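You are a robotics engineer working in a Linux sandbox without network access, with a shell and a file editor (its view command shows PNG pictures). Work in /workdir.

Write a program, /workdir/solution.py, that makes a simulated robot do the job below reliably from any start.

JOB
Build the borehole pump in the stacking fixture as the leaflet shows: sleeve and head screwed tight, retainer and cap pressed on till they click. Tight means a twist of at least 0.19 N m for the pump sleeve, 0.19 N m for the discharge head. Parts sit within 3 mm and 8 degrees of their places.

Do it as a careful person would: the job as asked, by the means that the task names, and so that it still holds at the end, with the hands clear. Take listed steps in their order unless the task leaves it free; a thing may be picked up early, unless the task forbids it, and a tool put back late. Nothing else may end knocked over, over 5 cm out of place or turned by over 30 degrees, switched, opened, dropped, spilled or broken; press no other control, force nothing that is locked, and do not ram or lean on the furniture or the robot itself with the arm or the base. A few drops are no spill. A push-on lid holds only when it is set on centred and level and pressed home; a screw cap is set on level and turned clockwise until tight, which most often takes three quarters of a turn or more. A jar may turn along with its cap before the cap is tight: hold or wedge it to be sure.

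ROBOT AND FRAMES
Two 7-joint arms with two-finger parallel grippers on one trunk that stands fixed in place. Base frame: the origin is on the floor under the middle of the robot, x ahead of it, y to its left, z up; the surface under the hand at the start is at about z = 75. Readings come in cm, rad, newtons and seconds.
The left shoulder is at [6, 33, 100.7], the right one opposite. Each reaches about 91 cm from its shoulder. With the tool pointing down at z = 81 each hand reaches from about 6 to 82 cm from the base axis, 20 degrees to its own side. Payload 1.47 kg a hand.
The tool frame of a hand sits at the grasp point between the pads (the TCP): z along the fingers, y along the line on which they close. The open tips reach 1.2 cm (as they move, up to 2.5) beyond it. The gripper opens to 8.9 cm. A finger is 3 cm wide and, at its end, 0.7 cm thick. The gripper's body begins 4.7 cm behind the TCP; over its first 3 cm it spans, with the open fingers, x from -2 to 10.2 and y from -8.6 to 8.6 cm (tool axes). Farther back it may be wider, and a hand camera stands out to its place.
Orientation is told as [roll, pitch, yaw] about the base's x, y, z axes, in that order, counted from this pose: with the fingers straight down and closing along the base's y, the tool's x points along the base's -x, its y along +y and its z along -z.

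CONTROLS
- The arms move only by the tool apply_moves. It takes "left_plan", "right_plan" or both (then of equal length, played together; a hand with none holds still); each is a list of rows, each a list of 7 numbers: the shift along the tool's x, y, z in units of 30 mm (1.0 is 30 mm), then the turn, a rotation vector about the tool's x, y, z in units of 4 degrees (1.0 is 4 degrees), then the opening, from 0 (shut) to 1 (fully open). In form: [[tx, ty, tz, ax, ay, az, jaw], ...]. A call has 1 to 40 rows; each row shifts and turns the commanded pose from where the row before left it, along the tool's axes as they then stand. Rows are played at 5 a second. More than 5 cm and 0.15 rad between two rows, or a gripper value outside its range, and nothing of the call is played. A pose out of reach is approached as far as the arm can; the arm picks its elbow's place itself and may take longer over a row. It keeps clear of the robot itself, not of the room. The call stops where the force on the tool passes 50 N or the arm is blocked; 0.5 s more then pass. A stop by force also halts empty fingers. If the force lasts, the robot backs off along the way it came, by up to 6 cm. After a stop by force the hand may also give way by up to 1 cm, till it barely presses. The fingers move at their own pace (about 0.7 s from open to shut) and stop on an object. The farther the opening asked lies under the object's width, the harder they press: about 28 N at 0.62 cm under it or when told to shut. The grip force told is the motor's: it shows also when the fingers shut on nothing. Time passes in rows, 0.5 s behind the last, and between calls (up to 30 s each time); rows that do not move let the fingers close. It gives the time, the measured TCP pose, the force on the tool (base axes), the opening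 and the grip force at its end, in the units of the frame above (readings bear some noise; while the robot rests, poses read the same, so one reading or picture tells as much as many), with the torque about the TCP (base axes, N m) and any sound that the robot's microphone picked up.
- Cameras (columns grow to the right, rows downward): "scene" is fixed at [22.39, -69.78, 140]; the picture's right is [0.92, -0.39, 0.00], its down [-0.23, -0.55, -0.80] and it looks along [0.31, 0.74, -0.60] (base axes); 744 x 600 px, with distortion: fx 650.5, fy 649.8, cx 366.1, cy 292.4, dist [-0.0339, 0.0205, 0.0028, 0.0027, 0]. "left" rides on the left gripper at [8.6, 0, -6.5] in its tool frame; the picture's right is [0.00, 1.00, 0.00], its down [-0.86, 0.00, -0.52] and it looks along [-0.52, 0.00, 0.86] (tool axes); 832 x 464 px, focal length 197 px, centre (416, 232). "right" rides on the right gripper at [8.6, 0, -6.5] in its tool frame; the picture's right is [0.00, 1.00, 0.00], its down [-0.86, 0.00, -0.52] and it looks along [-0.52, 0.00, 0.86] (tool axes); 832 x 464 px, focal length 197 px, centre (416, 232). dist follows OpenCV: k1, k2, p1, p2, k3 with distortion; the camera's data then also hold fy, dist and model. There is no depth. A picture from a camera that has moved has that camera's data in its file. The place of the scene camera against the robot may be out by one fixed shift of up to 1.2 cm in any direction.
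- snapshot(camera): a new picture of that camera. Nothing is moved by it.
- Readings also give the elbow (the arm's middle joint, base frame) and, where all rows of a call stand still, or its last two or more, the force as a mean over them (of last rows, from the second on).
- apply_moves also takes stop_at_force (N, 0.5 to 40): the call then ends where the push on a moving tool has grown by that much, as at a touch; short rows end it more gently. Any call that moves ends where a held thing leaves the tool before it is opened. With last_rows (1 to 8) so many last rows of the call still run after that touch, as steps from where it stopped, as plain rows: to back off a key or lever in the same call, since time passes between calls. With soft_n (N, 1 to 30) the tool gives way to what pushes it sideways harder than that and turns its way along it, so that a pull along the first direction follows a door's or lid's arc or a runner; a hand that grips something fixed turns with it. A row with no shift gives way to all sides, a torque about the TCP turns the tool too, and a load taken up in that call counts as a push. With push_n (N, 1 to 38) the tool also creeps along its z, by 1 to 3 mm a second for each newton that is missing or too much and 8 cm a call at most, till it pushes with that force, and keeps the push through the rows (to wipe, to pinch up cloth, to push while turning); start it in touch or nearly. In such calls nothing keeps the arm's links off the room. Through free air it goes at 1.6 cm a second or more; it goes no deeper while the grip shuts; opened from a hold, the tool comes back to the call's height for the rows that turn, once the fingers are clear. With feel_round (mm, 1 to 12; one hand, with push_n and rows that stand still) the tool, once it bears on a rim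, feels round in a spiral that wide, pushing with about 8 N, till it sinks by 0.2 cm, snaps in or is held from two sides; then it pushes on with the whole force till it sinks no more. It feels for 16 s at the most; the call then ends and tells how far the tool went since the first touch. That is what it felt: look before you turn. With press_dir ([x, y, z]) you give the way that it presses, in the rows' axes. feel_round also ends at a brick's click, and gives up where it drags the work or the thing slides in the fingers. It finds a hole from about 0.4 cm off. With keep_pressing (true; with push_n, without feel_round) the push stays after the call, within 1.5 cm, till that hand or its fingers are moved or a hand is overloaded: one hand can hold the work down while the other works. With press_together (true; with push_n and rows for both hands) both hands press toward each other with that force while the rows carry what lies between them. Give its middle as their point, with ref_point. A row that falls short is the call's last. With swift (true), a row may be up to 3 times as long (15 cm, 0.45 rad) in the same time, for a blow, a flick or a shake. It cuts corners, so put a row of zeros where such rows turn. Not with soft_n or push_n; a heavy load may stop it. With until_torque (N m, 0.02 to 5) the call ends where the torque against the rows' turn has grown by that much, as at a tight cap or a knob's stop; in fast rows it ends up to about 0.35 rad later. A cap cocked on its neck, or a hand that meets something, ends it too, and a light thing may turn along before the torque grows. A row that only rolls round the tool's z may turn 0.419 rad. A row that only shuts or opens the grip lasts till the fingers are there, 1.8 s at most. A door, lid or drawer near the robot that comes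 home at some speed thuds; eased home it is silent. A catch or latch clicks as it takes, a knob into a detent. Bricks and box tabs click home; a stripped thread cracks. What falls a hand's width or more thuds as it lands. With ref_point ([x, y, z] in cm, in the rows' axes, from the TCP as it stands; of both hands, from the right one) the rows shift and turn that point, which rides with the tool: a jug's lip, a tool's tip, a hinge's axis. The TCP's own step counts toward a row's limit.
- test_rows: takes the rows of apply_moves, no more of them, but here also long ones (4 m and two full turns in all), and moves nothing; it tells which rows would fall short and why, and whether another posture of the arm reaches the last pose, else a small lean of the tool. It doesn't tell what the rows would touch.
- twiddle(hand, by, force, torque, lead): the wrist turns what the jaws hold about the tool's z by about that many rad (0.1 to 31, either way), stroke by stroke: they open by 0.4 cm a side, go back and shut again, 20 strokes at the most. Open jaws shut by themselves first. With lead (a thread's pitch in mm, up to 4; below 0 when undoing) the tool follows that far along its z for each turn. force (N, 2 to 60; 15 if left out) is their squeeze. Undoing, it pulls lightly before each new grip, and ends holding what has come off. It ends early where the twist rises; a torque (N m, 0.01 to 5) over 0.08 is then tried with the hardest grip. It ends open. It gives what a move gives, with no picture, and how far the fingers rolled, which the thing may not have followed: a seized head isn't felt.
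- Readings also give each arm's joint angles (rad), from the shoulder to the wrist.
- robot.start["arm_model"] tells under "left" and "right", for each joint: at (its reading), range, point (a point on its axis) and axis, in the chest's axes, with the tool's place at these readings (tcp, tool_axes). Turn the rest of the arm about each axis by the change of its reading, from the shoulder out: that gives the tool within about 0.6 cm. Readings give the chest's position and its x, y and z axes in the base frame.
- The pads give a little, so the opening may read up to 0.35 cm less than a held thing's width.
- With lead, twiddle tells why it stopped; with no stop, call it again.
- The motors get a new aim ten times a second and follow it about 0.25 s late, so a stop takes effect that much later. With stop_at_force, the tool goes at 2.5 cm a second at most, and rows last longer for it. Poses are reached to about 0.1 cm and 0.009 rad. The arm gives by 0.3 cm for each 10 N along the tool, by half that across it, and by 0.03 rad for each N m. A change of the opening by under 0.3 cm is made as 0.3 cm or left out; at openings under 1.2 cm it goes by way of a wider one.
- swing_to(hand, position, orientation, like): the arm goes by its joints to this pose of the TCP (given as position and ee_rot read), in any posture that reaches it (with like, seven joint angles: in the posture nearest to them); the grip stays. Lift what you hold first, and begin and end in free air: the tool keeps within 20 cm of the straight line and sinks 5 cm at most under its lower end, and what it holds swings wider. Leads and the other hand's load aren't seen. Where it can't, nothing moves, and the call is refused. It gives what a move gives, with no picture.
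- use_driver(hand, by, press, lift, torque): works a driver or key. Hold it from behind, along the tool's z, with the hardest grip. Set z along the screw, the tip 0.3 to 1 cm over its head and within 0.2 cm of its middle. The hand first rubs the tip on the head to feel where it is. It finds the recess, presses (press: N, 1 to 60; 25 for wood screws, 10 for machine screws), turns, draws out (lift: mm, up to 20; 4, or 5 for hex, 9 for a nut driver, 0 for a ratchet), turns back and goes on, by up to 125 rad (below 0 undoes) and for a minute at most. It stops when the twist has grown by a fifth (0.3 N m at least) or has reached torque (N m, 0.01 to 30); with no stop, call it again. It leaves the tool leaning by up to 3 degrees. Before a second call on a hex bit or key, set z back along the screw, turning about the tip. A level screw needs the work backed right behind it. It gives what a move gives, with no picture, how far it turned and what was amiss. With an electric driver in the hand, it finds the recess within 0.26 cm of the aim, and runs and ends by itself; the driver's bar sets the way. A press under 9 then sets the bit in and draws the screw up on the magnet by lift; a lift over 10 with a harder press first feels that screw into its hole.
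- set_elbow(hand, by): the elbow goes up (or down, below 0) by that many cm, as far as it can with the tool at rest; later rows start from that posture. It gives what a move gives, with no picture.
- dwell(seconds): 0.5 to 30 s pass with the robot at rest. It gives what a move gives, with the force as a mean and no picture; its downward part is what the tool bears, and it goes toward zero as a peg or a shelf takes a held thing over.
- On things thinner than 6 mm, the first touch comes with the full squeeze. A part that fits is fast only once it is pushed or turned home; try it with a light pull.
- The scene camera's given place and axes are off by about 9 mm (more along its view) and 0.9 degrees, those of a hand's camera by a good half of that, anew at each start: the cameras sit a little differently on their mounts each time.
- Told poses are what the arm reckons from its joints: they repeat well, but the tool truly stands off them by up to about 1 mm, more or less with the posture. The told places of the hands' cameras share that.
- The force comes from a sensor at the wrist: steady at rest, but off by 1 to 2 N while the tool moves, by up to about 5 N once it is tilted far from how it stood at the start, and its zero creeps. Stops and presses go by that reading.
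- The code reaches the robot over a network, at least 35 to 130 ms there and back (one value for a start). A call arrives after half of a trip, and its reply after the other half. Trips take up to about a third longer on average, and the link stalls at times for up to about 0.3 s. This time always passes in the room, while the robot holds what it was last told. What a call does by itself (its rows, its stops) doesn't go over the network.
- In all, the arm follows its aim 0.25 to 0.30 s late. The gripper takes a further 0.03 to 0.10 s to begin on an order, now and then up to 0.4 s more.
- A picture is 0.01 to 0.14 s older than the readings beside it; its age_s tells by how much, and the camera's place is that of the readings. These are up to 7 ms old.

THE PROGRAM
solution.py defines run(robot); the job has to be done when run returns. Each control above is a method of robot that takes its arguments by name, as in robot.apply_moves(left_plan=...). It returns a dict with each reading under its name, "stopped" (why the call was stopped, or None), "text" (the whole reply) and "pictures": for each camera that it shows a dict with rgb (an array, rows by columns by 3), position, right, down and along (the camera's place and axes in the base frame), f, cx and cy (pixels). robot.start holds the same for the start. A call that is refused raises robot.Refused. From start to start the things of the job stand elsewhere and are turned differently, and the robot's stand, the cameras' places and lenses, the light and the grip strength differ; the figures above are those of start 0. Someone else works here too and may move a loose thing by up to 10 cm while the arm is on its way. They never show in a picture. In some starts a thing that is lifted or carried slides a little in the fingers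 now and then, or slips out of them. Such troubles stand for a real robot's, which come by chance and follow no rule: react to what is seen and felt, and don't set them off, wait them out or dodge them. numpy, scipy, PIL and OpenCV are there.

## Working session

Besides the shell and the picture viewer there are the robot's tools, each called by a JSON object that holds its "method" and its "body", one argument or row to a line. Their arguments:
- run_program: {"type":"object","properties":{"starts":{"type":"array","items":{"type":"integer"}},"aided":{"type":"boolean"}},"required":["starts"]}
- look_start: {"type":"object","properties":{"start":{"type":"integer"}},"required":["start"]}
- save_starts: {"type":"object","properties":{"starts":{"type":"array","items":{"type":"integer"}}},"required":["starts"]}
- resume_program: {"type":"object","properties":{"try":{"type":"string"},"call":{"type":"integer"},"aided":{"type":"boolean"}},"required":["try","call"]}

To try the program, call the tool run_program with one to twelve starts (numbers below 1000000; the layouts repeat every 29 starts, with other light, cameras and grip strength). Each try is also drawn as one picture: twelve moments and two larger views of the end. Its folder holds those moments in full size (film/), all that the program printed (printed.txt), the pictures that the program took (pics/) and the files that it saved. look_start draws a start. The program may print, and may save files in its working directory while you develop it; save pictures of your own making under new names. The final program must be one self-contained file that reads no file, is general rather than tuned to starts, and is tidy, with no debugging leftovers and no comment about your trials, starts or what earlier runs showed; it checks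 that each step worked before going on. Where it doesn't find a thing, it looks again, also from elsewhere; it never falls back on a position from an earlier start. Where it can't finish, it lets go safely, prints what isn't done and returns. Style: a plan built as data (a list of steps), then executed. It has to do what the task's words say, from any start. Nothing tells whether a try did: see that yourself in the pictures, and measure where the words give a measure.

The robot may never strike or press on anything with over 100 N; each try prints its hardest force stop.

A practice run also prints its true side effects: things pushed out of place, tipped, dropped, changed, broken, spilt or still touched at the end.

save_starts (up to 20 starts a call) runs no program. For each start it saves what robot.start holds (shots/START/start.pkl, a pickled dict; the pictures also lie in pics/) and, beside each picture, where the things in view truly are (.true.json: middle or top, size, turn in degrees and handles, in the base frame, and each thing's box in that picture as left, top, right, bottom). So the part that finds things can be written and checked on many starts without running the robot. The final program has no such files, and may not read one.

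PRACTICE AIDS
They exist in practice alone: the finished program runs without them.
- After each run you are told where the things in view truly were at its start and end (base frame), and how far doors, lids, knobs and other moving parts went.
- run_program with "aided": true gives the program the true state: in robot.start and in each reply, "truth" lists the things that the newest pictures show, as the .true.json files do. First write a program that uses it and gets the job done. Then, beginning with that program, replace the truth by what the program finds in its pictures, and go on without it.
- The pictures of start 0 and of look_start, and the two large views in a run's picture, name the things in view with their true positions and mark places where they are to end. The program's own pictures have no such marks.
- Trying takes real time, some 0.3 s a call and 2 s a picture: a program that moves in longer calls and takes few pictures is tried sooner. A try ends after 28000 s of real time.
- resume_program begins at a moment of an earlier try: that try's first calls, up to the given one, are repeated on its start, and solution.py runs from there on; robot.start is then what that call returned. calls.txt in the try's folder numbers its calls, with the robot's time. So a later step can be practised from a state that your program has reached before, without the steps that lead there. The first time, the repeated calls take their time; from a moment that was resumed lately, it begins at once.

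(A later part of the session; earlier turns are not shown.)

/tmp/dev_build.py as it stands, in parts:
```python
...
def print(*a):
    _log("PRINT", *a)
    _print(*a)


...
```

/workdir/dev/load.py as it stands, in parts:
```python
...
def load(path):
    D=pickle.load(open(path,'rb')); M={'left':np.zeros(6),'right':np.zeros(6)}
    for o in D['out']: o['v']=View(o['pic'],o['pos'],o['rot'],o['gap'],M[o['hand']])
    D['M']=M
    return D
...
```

View /workdir/view/a.png

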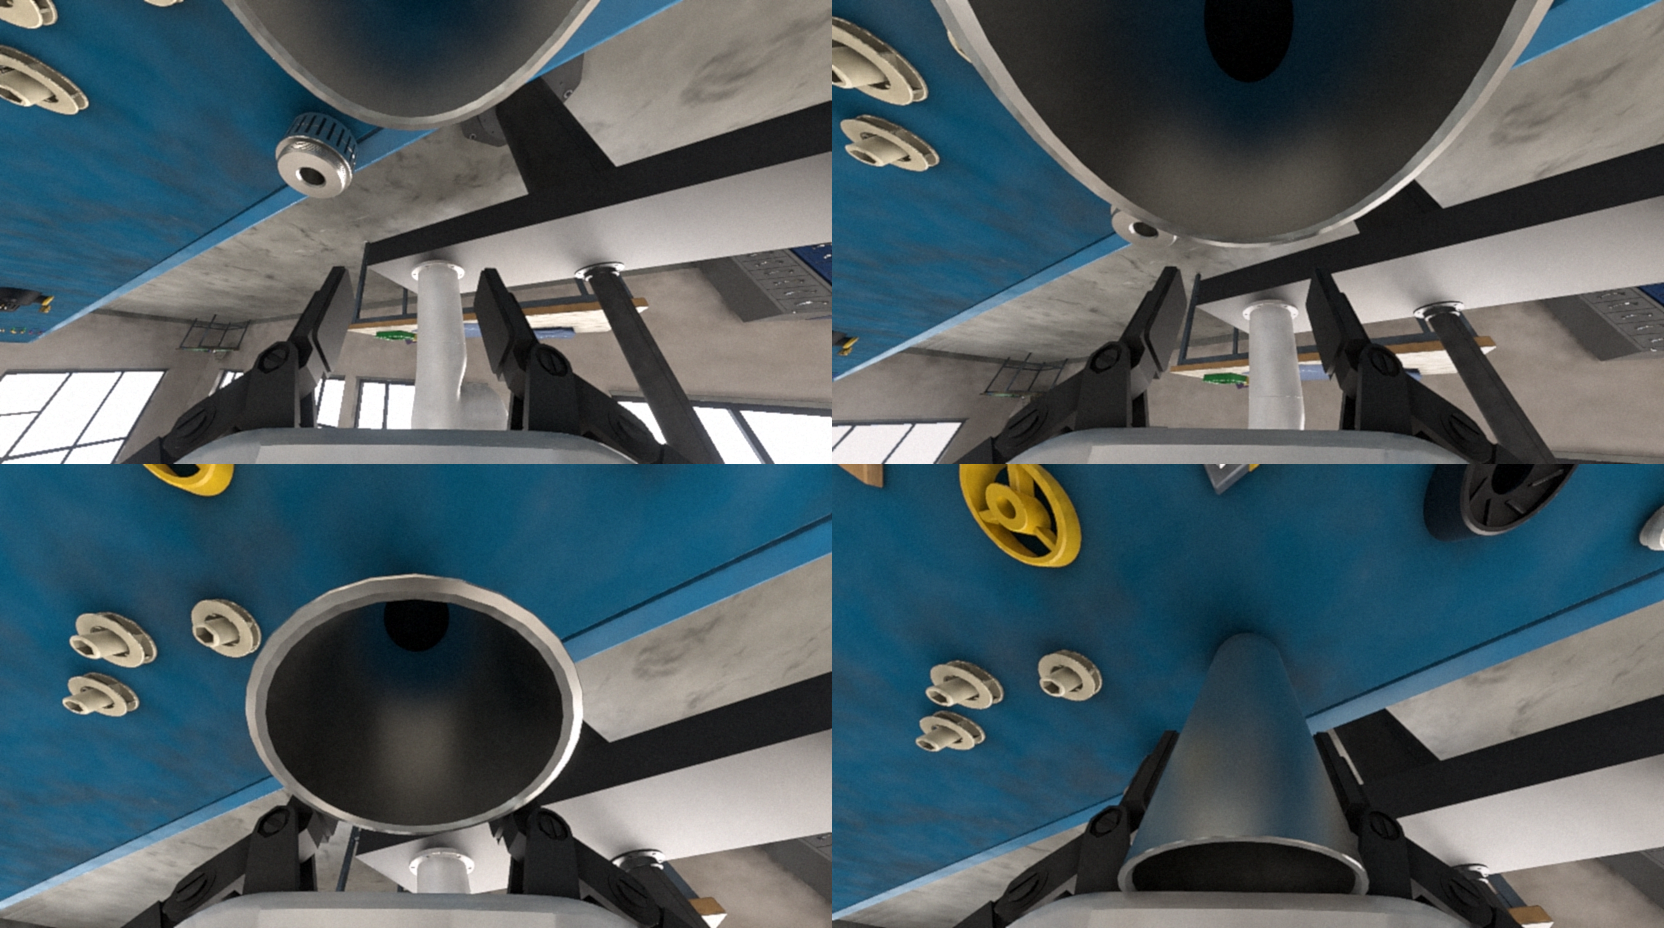

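View /workdir/view/b.png

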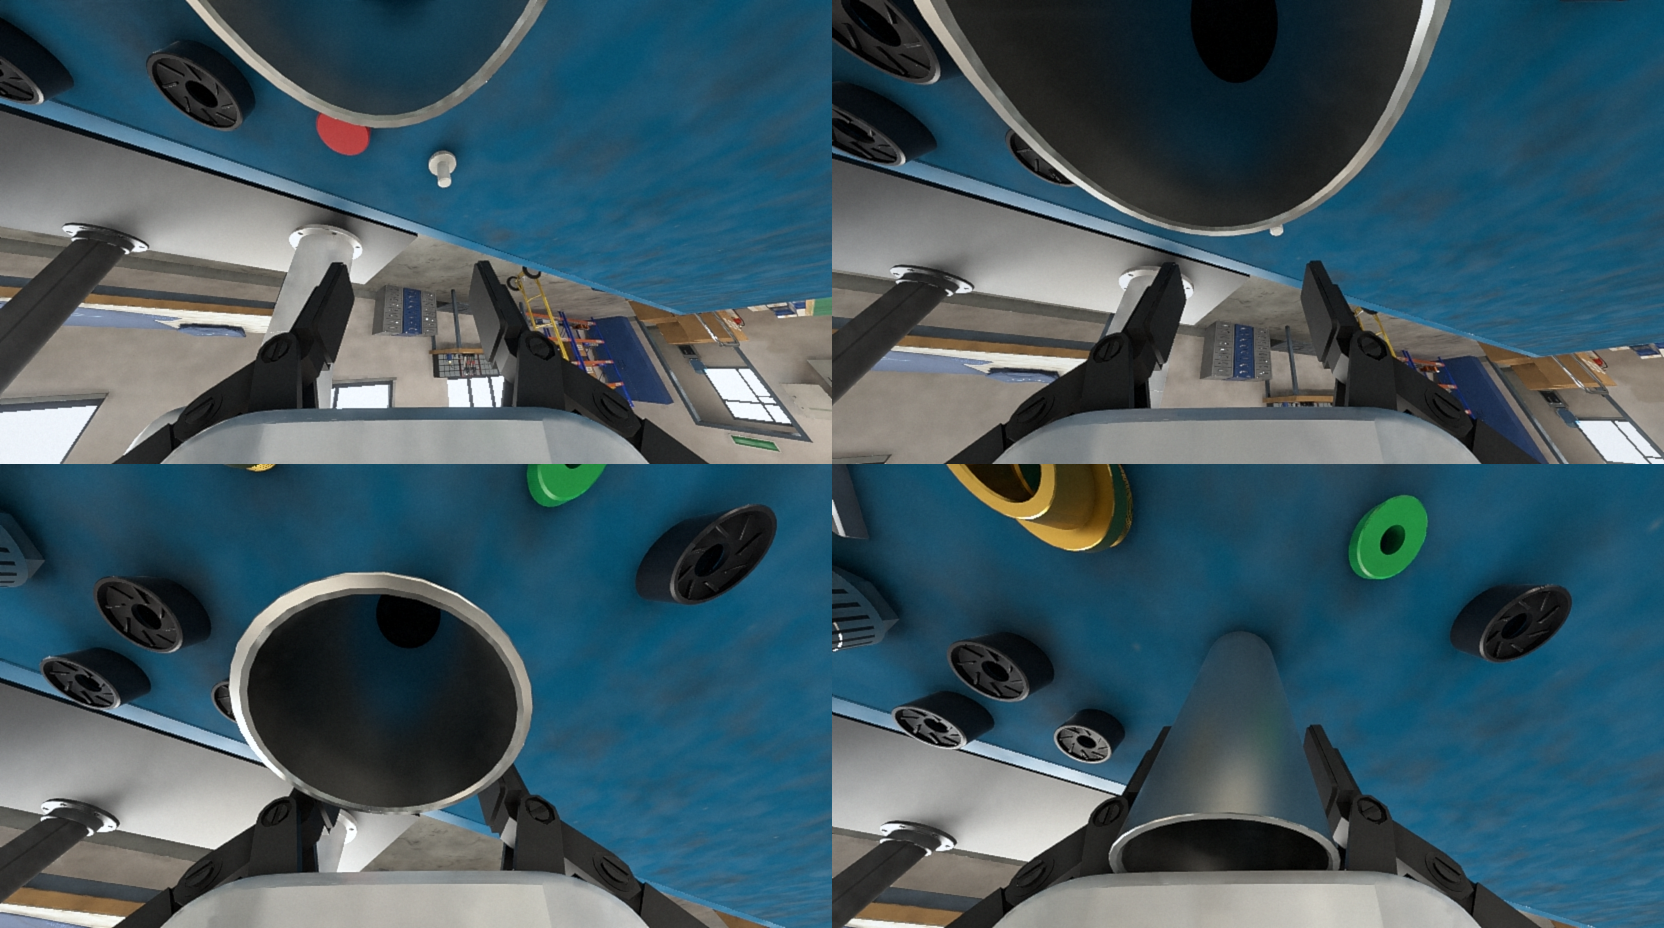

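```bash
cd /workdir && python3 -c "
import cv2,glob,numpy as np
a=cv2.imread('runs/013_start5/pics/070_left.png')[100:380,230:600]
b=cv2.imread('runs/014_start7/pics/073_right.png')[100:380,200:570]
f=lambda x: cv2.resize(x,None,fx=2.3,fy=2.3,interpolation=cv2.INTER_CUBIC)
a2=cv2.imread('runs/013_start5/pics/065_left.png')[0:140,90:275]
b2=cv2.imread('runs/014_start7/pics/068_right.png')[0:140,70:255]
g=lambda x: cv2.resize(x,None,fx=4.6,fy=4.6,interpolation=cv2.INTER_CUBIC)
cv2.imwrite('view/a.png',np.vstack([np.hstack([f(a),f(b)]),np.hstack([g(a2),g(b2)])]))
"
```

```text
(no output)
```

View /workdir/view/a.png

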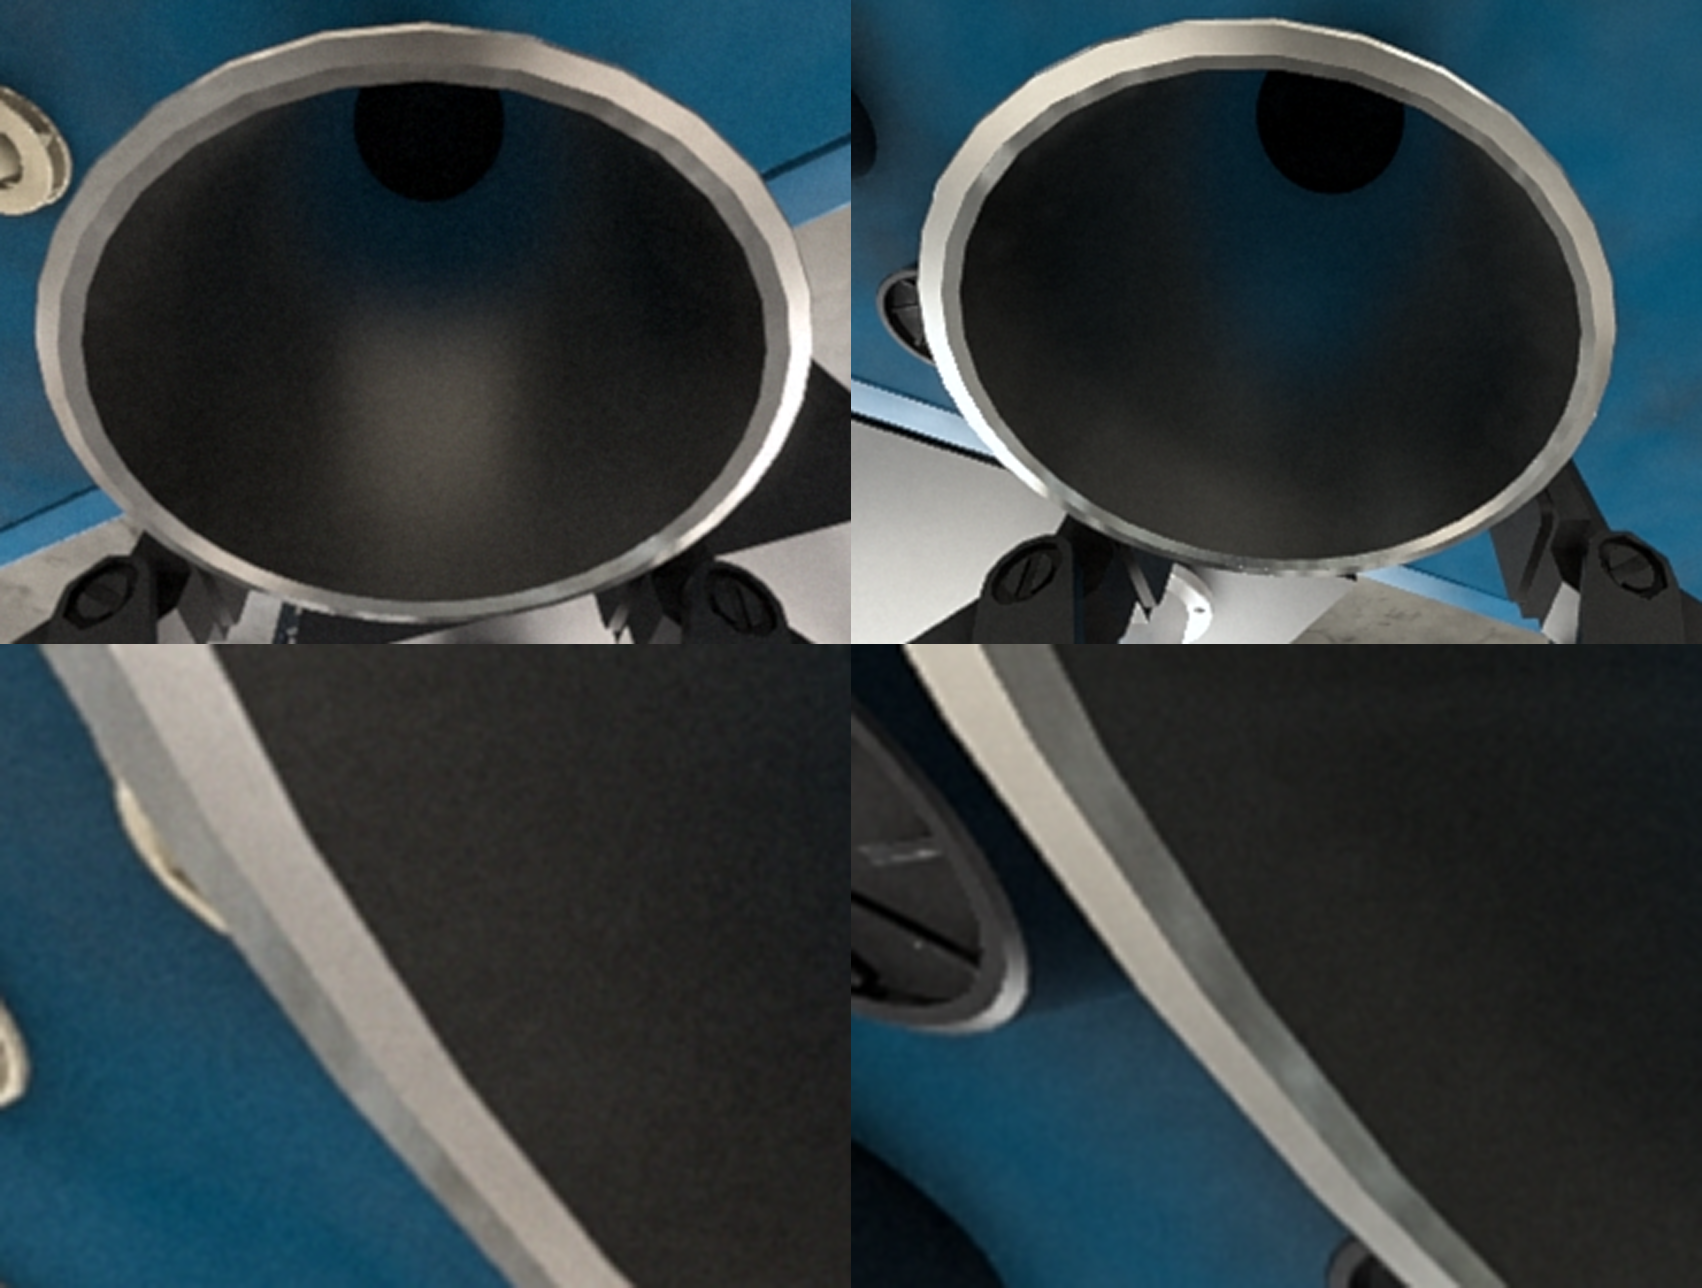

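```bash
cd /workdir && python3 -c "
import json,glob
for s in range(29):
    f=sorted(glob.glob(f'shots/{s}/**/*scene*.true.json',recursive=True))[0]
    t=json.load(open(f))
    t=t if isinstance(t,list) else t.get('things',t)
    for x in t:
        if 'sleeve' in x['name']: print(s,{k:v for k,v in x.items() if k not in ('name','box')})
"; cat dev/lg.sh; cat dev/load.py
```

```text
0 {'centre': [74.0, -23.1, 77.7], 'size': [5.4, 5.4, 13.4], 'yaw': -69.0, 'tilt': 90, 'foot_top_z': [75.0, 80.4]}
1 {'centre': [60.9, 22.8, 77.7], 'size': [5.4, 5.4, 13.4], 'yaw': -43.0, 'tilt': 90, 'foot_top_z': [75.0, 80.4]}
2 {'centre': [38.5, 17.5, 77.7], 'size': [5.4, 5.4, 13.4], 'yaw': 6.0, 'tilt': 90, 'foot_top_z': [75.0, 80.4]}
3 {'centre': [43.9, -39.2, 77.7], 'size': [5.4, 5.4, 13.4], 'yaw': 58.0, 'tilt': 90, 'foot_top_z': [75.0, 80.4]}
4 {'centre': [60.0, 20.6, 77.7], 'size': [5.4, 5.4, 13.4], 'yaw': 7.0, 'tilt': 90, 'foot_top_z': [75.0, 80.4]}
5 {'centre': [48.0, 11.9, 77.7], 'size': [5.4, 5.4, 13.4], 'yaw': 51.0, 'tilt': 90, 'foot_top_z': [75.0, 80.4]}
6 {'centre': [56.2, -11.8, 77.7], 'size': [5.4, 5.4, 13.4], 'yaw': 58.0, 'tilt': 90, 'foot_top_z': [74.9, 80.6]}
7 {'centre': [50.1, -8.7, 77.7], 'size': [5.4, 5.4, 13.4], 'yaw': 118.0, 'tilt': 90, 'foot_top_z': [74.6, 80.9]}
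8 {'centre': [46.7, -15.2, 77.7], 'size': [5.4, 5.4, 13.4], 'yaw': 164.0, 'tilt': 90, 'foot_top_z': [75.0, 80.4]}
9 {'centre': [39.5, -2.5, 77.7], 'size': [5.4, 5.4, 13.4], 'yaw': 97.0, 'tilt': 90, 'foot_top_z': [75.0, 80.4]}
10 {'centre': [26.4, -4.6, 77.7], 'size': [5.4, 5.4, 13.4], 'yaw': -71.0, 'tilt': 90, 'foot_top_z': [75.0, 80.4]}
11 {'centre': [33.9, -17.3, 77.7], 'size': [5.4, 5.4, 13.4], 'yaw': 27.0, 'tilt': 90, 'foot_top_z': [75.0, 80.4]}
12 {'centre': [49.0, -15.9, 77.7], 'size': [5.4, 5.4, 13.4], 'yaw': 171.0, 'tilt': 90, 'foot_top_z': [75.0, 80.4]}
13 {'centre': [55.3, -19.6, 77.7], 'size': [5.4, 5.4, 13.4], 'yaw': -91.0, 'tilt': 90, 'foot_top_z': [75.0, 80.4]}
14 {'centre': [56.8, -13.4, 77.7], 'size': [5.4, 5.4, 13.4], 'yaw': 91.0, 'tilt': 90, 'foot_top_z': [75.0, 80.4]}
15 {'centre': [28.8, -6.8, 77.7], 'size': [5.4, 5.4, 13.4], 'yaw': -115.0, 'tilt': 90, 'foot_top_z': [75.0, 80.4]}
16 {'centre': [30.4, 5.4, 77.7], 'size': [5.4, 5.4, 13.4], 'yaw': -29.0, 'tilt': 90, 'foot_top_z': [75.0, 80.4]}
17 {'centre': [67.7, 16.6, 77.7], 'size': [5.4, 5.4, 13.4], 'yaw': -84.0, 'tilt': 90, 'foot_top_z': [75.0, 80.4]}
18 {'centre': [41.9, -41.2, 77.7], 'size': [5.4, 5.4, 13.4], 'yaw': -90.0, 'tilt': 90, 'foot_top_z': [75.0, 80.4]}
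19 {'centre': [73.4, -22.7, 77.7], 'size': [5.4, 5.4, 13.4], 'yaw': 151.0, 'tilt': 90, 'foot_top_z': [75.0, 80.4]}
20 {'centre': [67.9, 16.2, 77.7], 'size': [5.4, 5.4, 13.4], 'yaw': 85.0, 'tilt': 90, 'foot_top_z': [75.0, 80.4]}
21 {'centre': [45.3, -2.6, 77.7], 'size': [5.4, 5.4, 13.4], 'yaw': 57.0, 'tilt': 90, 'foot_top_z': [75.0, 80.4]}
22 {'centre': [61.7, -39.1, 77.7], 'size': [5.4, 5.4, 13.4], 'yaw': -152.0, 'tilt': 90, 'foot_top_z': [75.0, 80.4]}
23 {'centre': [47.5, -13.7, 77.7], 'size': [5.4, 5.4, 13.4], 'yaw': 150.0, 'tilt': 90, 'foot_top_z': [75.0, 80.4]}
24 {'centre': [75.6, -37.1, 77.7], 'size': [5.4, 5.4, 13.4], 'yaw': -76.0, 'tilt': 90, 'foot_top_z': [75.0, 80.4]}
25 {'centre': [42.7, -30.8, 77.7], 'size': [5.4, 5.4, 13.4], 'yaw': -46.0, 'tilt': 90, 'foot_top_z': [75.0, 80.4]}
26 {'centre': [42.1, -19.2, 77.7], 'size': [5.4, 5.4, 13.4], 'yaw': 0.0, 'tilt': 90, 'foot_top_z': [75.0, 80.4]}
27 {'centre': [68.4, -11.2, 77.7], 'size': [5.4, 5.4, 13.4], 'yaw': 121.0, 'tilt': 90, 'foot_top_z': [75.0, 80.4]}
28 {'centre': [57.7, -24.0, 77.7], 'size': [5.4, 5.4, 13.4], 'yaw': -98.0, 'tilt': 90, 'foot_top_z': [75.0, 80.4]}
#!/bin/bash
# lg.sh run [from-call] [to-call]: the log without routine lines
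awk -v a=${2:-0} -v b=${3:-99999} '{n=substr($1,2)+0} n>=a && n<=b' /workdir/runs/$1/log.txt | grep -v "touch F" | sed 's/ tilt \[0.0, 0.0\]//; s/  */ /g' | cut -c1-${W:-210}
import sys,time,pickle,glob,json; sys.path.insert(0,'dev')
exec(''.join(open(f).read() for f in sorted(glob.glob('/workdir/src/*.py'))))
np.set_printoptions(precision=3,suppress=True,linewidth=160)
def crop(v,P,w=70,s=3,draw=None):
    u,vv=v.project(P); M=np.array([[-s,0,s*(u+w)],[0,-s,s*(vv+w)]],float)
    im=cv2.warpAffine(v.rgb[:,:,::-1].astype(np.uint8),M,(int(2*w*s),int(2*w*s)),flags=cv2.INTER_CUBIC)
    for pts,col in (draw or []):
        for q in np.asarray(pts).reshape(-1,2)@M[:,:2].T+M[:,2]: cv2.circle(im,(int(round(q[0]*16)),int(round(q[1]*16))),14,col,-1,cv2.LINE_AA,4)
    return im
def sheet(ims,n,name='view/a.png'):
    ims=list(ims)
    while len(ims)%n: ims.append(np.zeros_like(ims[0]))
    cv2.imwrite(name,np.vstack([np.hstack(ims[i:i+n]) for i in range(0,len(ims),n)]))
def load(path):
    D=pickle.load(open(path,'rb')); M={'left':np.zeros(6),'right':np.zeros(6)}
    for o in D['out']: o['v']=View(o['pic'],o['pos'],o['rot'],o['gap'],M[o['hand']])
    D['M']=M
    return D
def true_pos(o,kind):
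    c=[t for t in o['truth'] if t['name'].endswith(kind)]
    if not c: return None
    t=min(c,key=lambda t:np.linalg.norm(np.array(t['centre'][:2])-o['pos'][:2]))
    return np.array(t['centre'][:2]+[75.]),np.radians(t['yaw'])
def overlay(v,b,w=70,s=3,blockers=(),at=None):
    g=Sighting(v,b,blockers)
    px=v.project(b.pos+g.local@b.rot.T)
    return crop(v,b.pos+b.rot[:,2]*1.5 if at is None else at,w,s,[(px,(0,0,255)),(g.found[g.weights>0.3],(0,255,0))])
def calib(D):
    D['fix']={}
    for h in ('left','right'):
        vs=[o['v'] for o in D['out'] if o['tag']=='fixture' and o['hand']==h]
        b,q=calibrate(D['M'][h],Body(SHAPES['fixture'],D['F']),vs); D['fix'][h]=b
        print(h,len(vs),D['M'][h],b.pos,rotvec_of(b.rot),round(q,2))
import re,os
class Run:
        s.path='/workdir/runs/'+path; s.R=pickle.load(open(s.path+'/replies.pkl','rb')); s.M={'left':np.zeros(6),'right':np.zeros(6)}; s.axis={}
        s.log=open(s.path+'/log.txt').read().split('\n')
        for l in s.log:
            m=re.match(r'\[(\d+) .*calib n\d+ (\[.*?\]) fixture (\[.*?\])',l)
            if m:
                n=int(m[1]); h=[r for r in s.R[:n+1] if r[0]=='snapshot'][-1][1]['camera']; s.M[h][:]=eval(m[2]); s.axis[h]=np.array(eval(m[3]))
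    def shots(s): return [i for i,r in enumerate(s.R) if r[0]=='snapshot']
    def view(s,n,h=None):
        name,kw,r=s.R[n]; h=h or kw['camera']; pic=dict(r['pictures'][h])
        k=sum(1 for q in s.R[1:n+1] if not isinstance(q[2],str))
        fs=sorted(glob.glob(s.path+'/pics/*_%s.png'%h)); idx=[i for i,q in enumerate(s.R) if not isinstance(q[2],str) and h in q[2]['pictures']].index(n)
        pic['rgb']=cv2.imread(fs[idx])[:,:,::-1]
        truth=r.get('truth'); r=[q[2] for q in s.R[:n+1] if not isinstance(q[2],str) and h+'_position' in q[2]][-1]
        v=View(pic,np.array(r[h+'_position']),Rotation.from_euler('xyz',r[h+'_ee_rot']).as_matrix()@TOOL_DOWN,r[h+'_finger_gap'],s.M[h]); v.truth=truth; v.hand=h
        return v
```

```bash
cd /workdir && cat src/h_job.py
```

```text
# ---------------------------------------------------------------- the plan

@dataclass(frozen=True)
class Step:
    """One step of the leaflet. Heights are those of the part's foot over the bench."""
    kind: str
    onto: str             # the part that it is lined up with
    entry: float          # where it first meets that part
    seat: float           # where it comes to rest
    slack: float = 0.3    # how far from its seat it may seem to stand
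    finish: str = None    # "screw" or "click"
    sinks: float = 0.0    # how much farther that takes it
    key: float = 0.0      # for a hexagon: how far its flats stick out for each rad that it is turned amiss
    leans: tuple = (0.0, -0.26, -0.52, -0.75, 0.26, 0.52)


STAGE_FLOOR, STAGE_HEIGHT, SHAFT_TIP = 6.6, 2.4, 17.8
PAST_SHAFT = (-0.52, -0.65, 0.52, -0.78)    # leans that let the bare shaft pass beside the gripper
UPRIGHT_ONLY = (0.0,)
TIPPING = (0.79, 1.05, -1.05, 0.52, -1.3, 1.3, -1.57, 1.57)    # leans that stand a lying part up


def stage(number):
    seat = STAGE_FLOOR + number * STAGE_HEIGHT
    leans = PAST_SHAFT if number < 2 else Step.leans
    return [Step("impeller", "shaft", SHAFT_TIP, seat, key=0.5, leans=leans),
            Step("diffuser", "shaft", SHAFT_TIP, seat, leans=leans)]


PLAN = [
    Step("housing", "fixture", 2.2, 1.0, 0.45, key=0.7),
    Step("shaft", "housing", 6.6, 4.0, 0.9),
    *stage(0), *stage(1), *stage(2), *stage(3),
    Step("bearing", "shaft", SHAFT_TIP, 16.2),
    Step("sleeve", "bearing", 17.5, 6.15, 0.35, "screw", 0.55, leans=UPRIGHT_ONLY),
    Step("head", "sleeve", 19.0, 17.95, 0.35, "screw", 0.45, leans=UPRIGHT_ONLY),
    Step("poppet", "head", 22.5, 19.6, 0.6),
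    Step("retainer", "head", 22.9, 21.97, 0.25, "click", 0.1, leans=UPRIGHT_ONLY),
    Step("cap", "retainer", 23.65, 22.9, 0.22, "click", 0.2, leans=UPRIGHT_ONLY),
]


# ---------------------------------------------------------------- doing the job

CAMERA = np.array([8.6, 0.0, -6.5])
SIXTH = np.pi / 3
SPINS = np.radians(np.arange(0, 360, 15))


class WayIn:
    """Weighs where the way in lies, as a change of x, y and spin, from the touches that did not find it."""

    def __init__(self, around, key, centred):
        shifts = [0.0] if centred else np.arange(-0.51, 0.52, 0.03)
        spins = np.radians(np.arange(-30, 30, 2.0)) if key else [0.0]
        grid = np.stack(np.meshgrid(shifts, shifts, spins, indexing="ij"), -1)
        self.prior = (1 + (grid[..., :2] ** 2).sum(-1) / 0.14 ** 2) ** -2 / (1 + (grid[..., 2] * key / 0.03) ** 2)
        self.guesses, self.key, self.centred = grid + around, key, centred
        self.misfits, self.heights = [], []

    def note(self, place, height):
        off = self.guesses - place
        aside = 0.0 if self.centred else np.hypot(off[..., 0], off[..., 1])
        self.misfits.append(aside + self.key * np.abs(wrap(off[..., 2], SIXTH)))
        self.heights.append(height)

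    def best(self):
        """The likeliest place. On a chamfer, a touch is the deeper the nearer it is to the way in."""
        misfits, heights = np.array(self.misfits), np.reshape(self.heights, (-1, 1, 1, 1))
        agreement = 0.0
        for slope in (0, 1, 2):
            floors = heights - slope * np.minimum(misfits, 0.25)
            agreement = agreement + np.prod(1 / (1 + ((floors - floors.mean(0)) / 0.08) ** 2), 0)
        weights = self.prior * agreement * np.prod(0.03 + ramp(misfits, 0.03, 0.11), 0)
        weights = ndimage.gaussian_filter(weights, 1.0, mode="nearest")
        return self.guesses[np.unravel_index(weights.argmax(), weights.shape)]


class Job:
    def __init__(self, robot):
        self.robot = robot
        self.hands = [Hand(robot, name) for name in ("left", "right")]
        self.active = None
        self.bench = None
        self.axis = {}           # the fixture's middle as each arm reckons it
        self.key_angle = 0.0     # heading of a flat of the hexagon that the next keyed part has to match

    # ---- moving about

    def obstacles(self, hand, without=None):
        other = self.hands[hand is self.hands[0]]
        corners = np.vstack([box_corners(*box.T) for box in hand_boxes(other.gap)])
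        return np.vstack([self.bench.obstacles(without), other.at + corners @ other.at_rot.T])

    def room(self, pos, rot, boxes, obstacles):
        """The least clearance at a pose and on the way straight up from it."""
        return min(clearance(pos + rise * UP, rot, boxes, obstacles) for rise in (0, 2, 4, 7, 10))

    def travel(self, hand, pos, rot):
        front = max(self.bench.fixture.pos[0] - 12, 38.0)
        hubs = [np.array([front, y, 0]) for y in (self.bench.fixture.pos[1], pos[1], hand.pos[1])]
        stations = hand.route(pos, rot, self.obstacles(hand), hubs)
        stopped = hand.play(hand.path(stations) + stations[-1:])
        if stopped:
            raise Setback("the %s hand was stopped on its way: %s" % (hand.name, stopped))

    def park(self, hand):
        pos = np.array([max(32.0, self.bench.fixture.pos[0] - 16), hand.chain.side * 52.0, BENCH_Z + 28])
        self.travel(hand, pos, attitude(hand.chain.bearing(pos) + np.pi))
        hand.raise_elbow()

    def use(self, hand):
        if self.active not in (None, hand):
            self.park(self.active)
        self.active = hand

    def look(self, hand):
        view, other = hand.view_of(self.robot.snapshot(camera=hand.name)), self.hands[hand is self.hands[0]]
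        view.screens = [other.at + box_corners(*box.T) @ other.at_rot.T for box in hand_boxes(other.gap)]
        return view

    def vantage(self, hand, target, distance, elevation, lean, turns):
        """A free pose from which the camera has a clear sight of the target, or None."""
        obstacles, boxes = self.obstacles(hand), hand.boxes()
        for twist in turns:
            yaw = hand.chain.bearing(target) + twist
            rot, sight = attitude(yaw, lean), np.sin(elevation) * UP - np.cos(elevation) * heading(yaw)
            pos = target + distance * sight - rot @ CAMERA
            along = (obstacles - target) @ sight
            hiding = (along > 4.5) & (along < distance) & (obstacles[:, 2] > BENCH_Z + 1.5) \
                & (np.linalg.norm(np.cross(obstacles - target, sight), axis=1) < 1.5)
            if not hiding.any() and self.room(pos, rot, boxes, obstacles) > 1.0 and hand.reaches(pos, rot, obstacles):
                return pos, rot
        return None

    # ---- finding things

    def overview(self, hand, ahead, aside):
        """A picture from high over a place of the bench, given against the fixture."""
        eye = self.bench.fixture.pos + [ahead, aside, 37.0]
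        yaws = (np.pi * (1 + hand.chain.side / 2), np.pi) if abs(aside) > 15 else (np.pi, np.pi * (1 + hand.chain.side / 2))
        for rot in [attitude(yaw, lean) for lean in (-0.3, -0.55) for yaw in yaws]:
            pos = eye - rot @ CAMERA
            if hand.reaches(pos, rot, self.bench.fixed) and clearance(pos, rot, hand.boxes(), self.bench.fixed) > 2:
                self.use(hand)
                self.travel(hand, pos, rot)
                return [self.look(hand)]
        return []

    def missing(self):
        kinds = [step.kind for step in PLAN]
        for part in self.bench.built + self.bench.loose + [hand.load for hand in self.hands if hand.load]:
            kinds.remove(part.kind)
        return kinds

    def survey(self):
        """Finds the leaflet, the fixture and the parts, and the errors of the cameras' mounts."""
        views = [hand.view_of(self.robot.start) for hand in self.hands]
        leaflet, _ = find_leaflet(views)
        spot = Finder(views, (30, -25), (80, 35), [leaflet.corners()]).find("fixture")[0][0]
        self.bench = Bench(leaflet, Part("fixture", spot))
        seen = {hand: [view] for hand, view in zip(self.hands, views)}
        for hand in self.hands:
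            hand.unwind()
        self.active = self.hands[1]
        for hand in self.hands:
            for ahead, aside in ((0, 32), (-3, 8)):
                seen[hand] += self.overview(hand, ahead, hand.chain.side * aside)
            self.axis[hand] = calibrate(hand.mount, self.bench.fixture, seen[hand])[0].pos
        self.bench = Bench(leaflet, Part("fixture", np.mean(list(self.axis.values()), 0)))
        self.bench.search([view for hand in self.hands for view in seen[hand][1:]], self.missing())
        for hand in self.hands[::-1]:
            self.calibrate(hand, seen[hand][1:])

    def calibrate(self, hand, views):
        self.use(hand)
        fixture, near = Part("fixture", self.axis[hand]), np.radians([0, 15, -15, 30, -30, 45, -45])
        for twist, elevation, lean in ((np.pi, 1.3, -0.2), (1.7, 0.9, 0.0), (4.6, 0.8, 0.3)):
            for distance in (16, 20, 24, 28):
                pose = self.vantage(hand, fixture.pos + 2 * UP, distance, elevation, lean, twist + near)
                if pose:
                    self.travel(hand, *pose)
                    views = views + [self.look(hand)]
                    break
        fixture = calibrate(hand.mount, fixture, views)[0]
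        self.axis[hand], self.key_angle = fixture.pos, rotvec_of(fixture.rot)[2]

    def seek(self, kind):
        """The loose parts of a kind; where none is known, it looks for them from several places."""
        views = []
        for ahead, aside in ((-3, 8), (0, 32), (-3, -8), (0, -32), (12, -34), (12, 34), (-12, 44), (-12, -44)):
            if not self.bench.parts(kind):
                views += self.overview(self.hands[aside < 0], ahead, aside)
                self.bench.search(views[-1:], self.missing())
        if not self.bench.parts(kind):
            self.bench.search(views, [kind], least=1.0)
        if not self.bench.parts(kind):
            raise Trouble("the %s is not to be seen" % kind)
        return self.bench.parts(kind)

    # ---- choosing how to hold a part

    def pose_for(self, load, foot, spin):
        """The tool's pose that holds its load upright with the foot at a place."""
        rot = turn(spin * UP) @ load.rot.T
        return foot - rot @ load.pos, rot

    def placing(self, hand, load, foot, rise, spins):
        """The best spin with which the hand can lower its load onto a place from this height, or None."""
        around, stack = self.bench.surroundings(), self.bench.stack()
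        fingers = hand_boxes(KINDS[load.kind].width + 2)
        in_fixture = np.linalg.norm((foot - self.bench.fixture.pos)[:2]) < 2
        poses = {spin: self.pose_for(load, foot, spin) for spin in spins}
        for margin in (1.2, 0.4):
            for spin in sorted(spins, key=lambda s: abs(hand.chain.twist(*poses[s]) - np.pi)):
                pos, rot = poses[spin]
                if self.room(pos, rot, fingers, around) > margin and lowest(pos, rot, HAND_BODY) > BENCH_Z + margin \
                        and self.room(pos, rot, HAND_BODY if in_fixture else fingers, stack) > margin / 4 \
                        and all(hand.reaches(pos + up * UP, rot, around) for up in (0, rise)):
                    return spin
        return None

    def choose(self, parts, leans, serves):
        """The best hand, part, spin and lean for a grasp that serves its purpose, or None."""
        options, verdicts = [], {}
        for part in parts:
            for rank, lean in enumerate(leans):
                for spin in SPINS if part.upright else (0.0, np.pi):
                    pos, rot = part.grasp(spin, lean)
                    if rot[2, 2] > -0.2 or lowest(pos, rot, HAND_BODY) < BENCH_Z + 1:
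                        continue
                    for hand in self.hands:
                        across = max(0.0, hand.chain.side * (self.bench.fixture.pos[1] - pos[1]))
                        cost = 2 * rank + across / 6 + abs(hand.chain.twist(pos, rot) - np.pi) + (hand is not self.active)
                        options.append((cost, hand, part, spin, lean, pos, rot))
        options.sort(key=lambda option: option[0])
        obstacles = {part: self.bench.obstacles(part) for part in parts}
        for margin in (1.2, 0.6, 0.2):
            for _, hand, part, spin, lean, pos, rot in options:
                if self.room(pos, rot, hand_boxes(KINDS[part.kind].width + 2), obstacles[part]) < margin \
                        or not all(hand.reaches(pos + up * UP, rot, obstacles[part]) for up in (0, 8)):
                    continue
                if (hand, lean) not in verdicts:
                    verdicts[hand, lean] = serves(hand, Part(part.kind, (part.pos - pos) @ rot, rot.T @ part.rot))
                if verdicts[hand, lean]:
                    return hand, part, spin, lean
        return None

    def free_spot(self, hand, load):
        """A clear place on the bench where the hand can stand its load, with the spin for it, or None."""
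        middle, obstacles = self.bench.fixture.pos, self.bench.obstacles()
        spots = middle + box_corners(np.arange(-17, 6, 2.0), np.arange(-44, 45, 2.0), [0])
        low = obstacles[obstacles[:, 2] < BENCH_Z + 22][::2, :2]
        rooms = np.array([np.linalg.norm(low - spot[:2], axis=1).min() for spot in spots])
        costs = np.linalg.norm(spots - middle - [-6, hand.chain.side * 20, 0], axis=1) - 4 * np.minimum(rooms, 11)
        for index in np.argsort(costs)[:25]:
            if rooms[index] > KINDS[load.kind].radius + 2:
                spin = self.placing(hand, load, spots[index], 8, SPINS)
                if spin is not None:
                    return spots[index], spin
        return None

    # ---- picking up and setting down

    def foot_key(self, hand, part):
        """Turns the housing's frame so that x faces a flat of its foot."""
        turns = np.pi + np.radians([0, 20, -20, 40, -40, 60, -60, 80, -80, 100, -100, 120, -120])
        pose = self.vantage(hand, part.pos + 0.6 * UP, 20, 0.52, 0.45, turns) \
            or self.vantage(hand, part.pos + 0.6 * UP, 27, 0.6, 0.35, turns)
        if pose is None:
            return 0.0
        self.travel(hand, *pose)
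        view = self.look(hand)
        self.confirm(part, view)
        return foot_angle(part, [view])[0]

    def confirm(self, part, view, reach=7):
        """Sets a loose part to where this view shows it."""
        self.bench.refresh(view)
        if part not in self.bench.loose:
            raise Setback("the %s has been moved" % part.kind)
        fitted, support = self.bench.sight(part, [view], reach=reach)
        if support < 0.4:
            self.bench.loose.remove(part)
            self.bench.search([view], self.missing(), part.pos)
            raise Setback("the %s is not where it was seen" % part.kind)
        part.pos, part.rot = fitted.pos, fitted.rot

    def pick(self, hand, part, spin, lean):
        size = KINDS[part.kind]
        self.use(hand)
        key = self.foot_key(hand, part) if part.kind == "housing" else 0.0
        hand.opening = min(size.width + 2, FULL_GAP)
        pos, rot = part.grasp(spin, lean)
        clear = max(BENCH_Z + 6.5, part.surface()[:, 2].max() + 1.5)
        rise = (clear - lowest(pos, rot, hand_boxes(size.width))) * UP
        self.travel(hand, pos + rise, rot)
        self.confirm(part, self.look(hand))
        pos, rot = part.grasp(spin, lean)
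        try:
            if hand.move(pos + rise, rot) or hand.move(pos, step=0.5, rest=1, stop_at_force=8):
                raise Setback("the fingers met something on their way down to the %s" % part.kind)
            view = self.look(hand)
            self.confirm(part, view, 4)
            if part.kind == "impeller":
                key = bore_angle(part, [view])
            self.close(hand, part)
        except Setback:
            hand.grip(size.width + 2)
            hand.move(hand.pos + rise)
            raise
        if part.kind == "shaft":
            key = yaw_of(hand.at_rot) + np.pi / 2
        self.bench.loose.remove(part)
        hand.hold(part.moved(np.r_[0, 0, 0, key * part.rot[:, 2]]))
        hand.load.pos[1], hand.load_gap = 0.0, hand.gap
        hand.move(hand.pos + 3 * UP, step=1.0)

    def close(self, hand, part):
        width = KINDS[part.kind].width
        hand.grip(0)
        if part.kind == "shaft" and width + 0.06 < hand.gap < width + 0.4:
            hand.grip(width + 1)
            hand.move(hand.pos, turn(0.35 * UP) @ hand.rot)
            hand.grip(0)
        if abs(hand.gap - width) > 0.35:
            raise Setback("the fingers did not close on the %s" % part.kind)

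    def check_load(self, hand, view):
        """Takes from a view how the part sits in the fingers."""
        held, pivot = hand.held(), hand.at + hand.at_rot[:, 2]
        near = fit(held, [view], (0.12, 0.06, 0.1, 0.004, 0.02, 0.004), 3, axes=hand.at_rot, pivot=pivot)
        far = fit(held, [view], (0.5, 0.06, 0.5, 0.004, 0.15, 0.004), 14, axes=hand.at_rot, pivot=pivot)
        hand.hold(far[0] if far[1] > near[1] + 0.08 else near[0])

    def bring(self, hand, foot, spin, within=0.04):
        """Moves the held part upright to a place, till the measured pose bears that out."""
        pos, rot = self.pose_for(hand.load, foot, spin)
        hand.move(pos, rot, step=1.0, rest=1)
        for _ in range(2):
            miss = foot - hand.held().pos
            if np.linalg.norm(miss[:2]) < within:
                break
            hand.move(hand.pos + miss, rest=1)

    def lower(self, hand, stations, force=6.0):
        """Lowers the held part through (foot, step) stations till it touches. Returns the foot's height."""
        offset, poses, start = hand.pos - hand.held().pos, [], (hand.pos, hand.rot)
        for foot, step in stations:
            if foot[2] + offset[2] < start[0][2]:
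                poses += hand.line(start, (foot + offset, hand.rot), step)
                start = poses[-1]
        hand.play(poses, stop_at_force=force)
        return hand.held().pos[2] - BENCH_Z

    def let_go(self, hand, clear):
        """Opens the fingers and lifts them to a height."""
        hand.load = None
        hand.grip(hand.gap + 1.6)
        hand.move(hand.pos + max(0.5, clear - lowest(hand.pos, hand.rot, hand.boxes())) * UP, step=1.5, rest=1)

    def set_down(self, hand):
        """Stands the held part on a clear place of the bench."""
        place = self.free_spot(hand, hand.load)
        if place is None:
            raise Trouble("there is no place to stand the %s" % hand.load.kind)
        spot, spin = place
        self.travel(hand, *self.pose_for(hand.load, spot + 2.5 * UP, spin))
        self.check_load(hand, self.look(hand))
        self.bring(hand, spot + 1.0 * UP, spin)
        self.lower(hand, [(spot - 0.8 * UP, 0.12)], 5.0)
        part = Part(hand.load.kind, np.r_[hand.held().pos[:2], BENCH_Z])
        self.let_go(hand, BENCH_Z + KINDS[part.kind].height + 1.5)
        self.bench.loose.append(part)

    def restand(self, parts):
        """Stands one of these parts upright on a clear place. Returns whether there was a way to do it."""
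        options, leans = parts, Step.leans
        if not parts[0].upright:
            options, leans = [parts[0]] + [parts[0].reversed()] * (parts[0].kind == "sleeve"), TIPPING
        choice = self.choose(options, leans, lambda hand, load: self.free_spot(hand, load) is not None)
        if choice is None:
            return False
        hand, part, spin, lean = choice
        if part not in parts:
            parts[0].pos, parts[0].rot, part = part.pos, part.rot, parts[0]
        self.pick(hand, part, spin, lean)
        self.set_down(hand)
        return True

    def make_room(self):
        """Stands the sleeve up early where it lies so near the fixture that the stack would be in the way."""
        for part in self.bench.loose:
            if not part.upright and np.linalg.norm((part.middle - self.bench.fixture.pos)[:2]) < 19:
                self.restand([part])
                return

    def fetch(self, step):
        """Takes up a part so that it can go onto the stack; if need be it first stands it in a better place."""
        foot = self.bench.fixture.pos + step.seat * UP
        rise = step.entry + 2 - step.seat
        for _ in range(3):
            parts = self.seek(step.kind)
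            choice = self.choose([part for part in parts if part.upright], step.leans,
                                 lambda hand, load: self.placing(hand, load, foot, rise, SPINS) is not None)
            if choice:
                self.pick(*choice)
                return choice[0]
            if not self.restand(parts):
                break
        raise Trouble("the %s cannot be taken hold of" % step.kind)

    # ---- building

    def sight_target(self, hand, step, view):
        """Where the axis of the part that takes the held one passes the height of entry."""
        axis, built = self.axis[hand], self.bench.last(step.onto)
        if step.onto != "shaft":
            target = Part(built.kind, np.r_[axis[:2], built.pos[2]], built.rot)
            fitted, support = fit(target, [view], (0.1, 0.1, 0.05, 0, 0, 0), 4, self.bench.blockers(built) + [hand.held()])
            axis = fitted.pos if support > 0.6 else axis
        return np.r_[axis[:2], BENCH_Z + step.entry]

    def line_up(self, hand, step):
        """Brings the held part over the stack. Returns its spin and the place where it is to enter."""
        spins = self.key_angle + SIXTH * np.arange(6) if step.key else SPINS
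        spin = self.placing(hand, hand.load, self.axis[hand] + step.seat * UP, step.entry + 2 - step.seat, spins)
        if spin is None:
            self.set_down(hand)
            raise Setback("the %s cannot be brought onto the stack as it is held" % step.kind)
        pos, rot = self.pose_for(hand.load, self.axis[hand] + (step.entry + 1.6) * UP, spin)
        obstacles = self.obstacles(hand)
        asides = [pos + shift * heading(yaw_of(rot)) for shift in (3.5, 2.0)]
        self.travel(hand, next((aside for aside in asides if hand.reaches(aside, rot, obstacles)
                                and self.room(aside, rot, hand.boxes(), obstacles) > 0.8), pos), rot)
        view = self.look(hand)
        self.check_load(hand, view)
        mouth = self.sight_target(hand, step, view)
        hand.move(*self.pose_for(hand.load, mouth + 1.6 * UP, spin), step=1.5)
        self.bring(hand, mouth + 0.5 * UP, spin)
        return spin, mouth

    def insert(self, hand, step):
        """Lowers the held part onto its seat, feeling for the way in where it is held up."""
        spin, mouth = self.line_up(hand, step)
        seat, change, way = np.r_[mouth[:2], BENCH_Z + step.seat], np.zeros(3), None
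        narrow = mouth - min(2.2 if step.onto == "shaft" else 0.8, step.entry - step.seat) * UP
        stations = [(narrow, 0.14), (seat + 0.8 * UP, 0.45), (seat - (step.slack + 0.6) * UP, 0.12)]
        for _ in range(28):
            height = self.lower(hand, [(foot + np.r_[change[:2], 0], pace) for foot, pace in stations])
            if height < step.seat + step.slack:
                break
            place = np.r_[(hand.held().pos - mouth)[:2], change[2]]
            if way is None or height < min(way.heights) - 0.45:
                at_key = abs(height - step.entry + 1.6 * (step.onto == "shaft")) < 0.6
                way = WayIn(place, step.key * at_key, at_key and step.kind == "impeller")
            way.note(place, height)
            change = way.best()
            hand.move(hand.pos + 0.4 * UP)
            self.bring(hand, np.r_[mouth[:2] + change[:2], BENCH_Z + height + 0.4], spin + change[2], 0.06)
        if abs(height - step.seat) > step.slack + 0.25 * (height < step.seat):
            hand.move(hand.pos + (step.entry + 1.5 - height) * UP, step=1.0)
            raise Setback("the %s does not come to rest on its seat" % step.kind)
        if step.kind == "shaft" or step.key:
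            self.key_angle = spin + change[2]

    def screw(self, hand, step):
        """Turns the part clockwise till the twist shows it to be tight."""
        hand.load, rolled = None, 0.0
        for _ in range(3):
            reply = hand.note(self.robot.twiddle(hand=hand.name, by=24, force=20, torque=0.3, lead=2.0))
            hand.rest_here()
            rolled += abs(reply.get("fingers rolled", 0))
            if "torque asked" in (reply["stopped"] or ""):
                return
        raise Trouble("the %s does not get tight" % step.kind)

    def click(self, hand, step):
        """Presses the part home till it is heard to snap in."""
        hand.play([(hand.pos, hand.rot)] * 8, push_n=26)
        if "snap" not in hand.reply["text"]:
            print("no snap")
            hand.play([(hand.pos, hand.rot)] * 10, push_n=36)
        hand.rest_here()

    def build(self, step):
        hand = self.active
        if hand.load is not None and (hand.load.kind != step.kind or hand.load.rot[2, 2] > -0.65):
            self.set_down(hand)
        if hand.load is None:
            self.make_room()
            hand = self.fetch(step)
        self.insert(hand, step)
        if step.finish:
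            getattr(self, step.finish)(hand, step)
        part = Part(step.kind, self.bench.fixture.pos + (step.seat - step.sinks) * UP)
        self.bench.built.append(part)
        self.let_go(hand, self.bench.top() + 1.5)
        view = self.look(hand)
        fitted, support = fit(part, [view], (0.15, 0.15, 0.1, 0.01, 0.01, 0), 5, self.bench.blockers(part))

    def recover(self, hand):
        """Opens the hand after a part has slipped out, and looks where that has got to."""
        lost, hand.lost = hand.lost, None
        hand.grip(KINDS[lost.kind].width + 2)
        hand.move(hand.pos + 6 * UP, step=1.5, rest=4)
        self.bench.search([self.look(hand)], [lost.kind], lost.pos)

    def carry_out(self, step):
        for _ in range(6):
            try:
                return self.build(step)
            except Setback as setback:
                print(setback)
                if "seat" in str(setback):
                    self.fails = getattr(self, "fails", 0) + 1
                    if self.fails > 1:
                        break
                if self.active.lost is not None:
                    self.recover(self.active)
        raise Trouble("the %s could not be fitted" % step.kind)


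def run(robot):
    job = Job(robot)
    try:
        job.survey()
        for step in PLAN:
            job.carry_out(step)
        job.park(job.active)
    except Trouble as trouble:
        print("Not done:", trouble)
```

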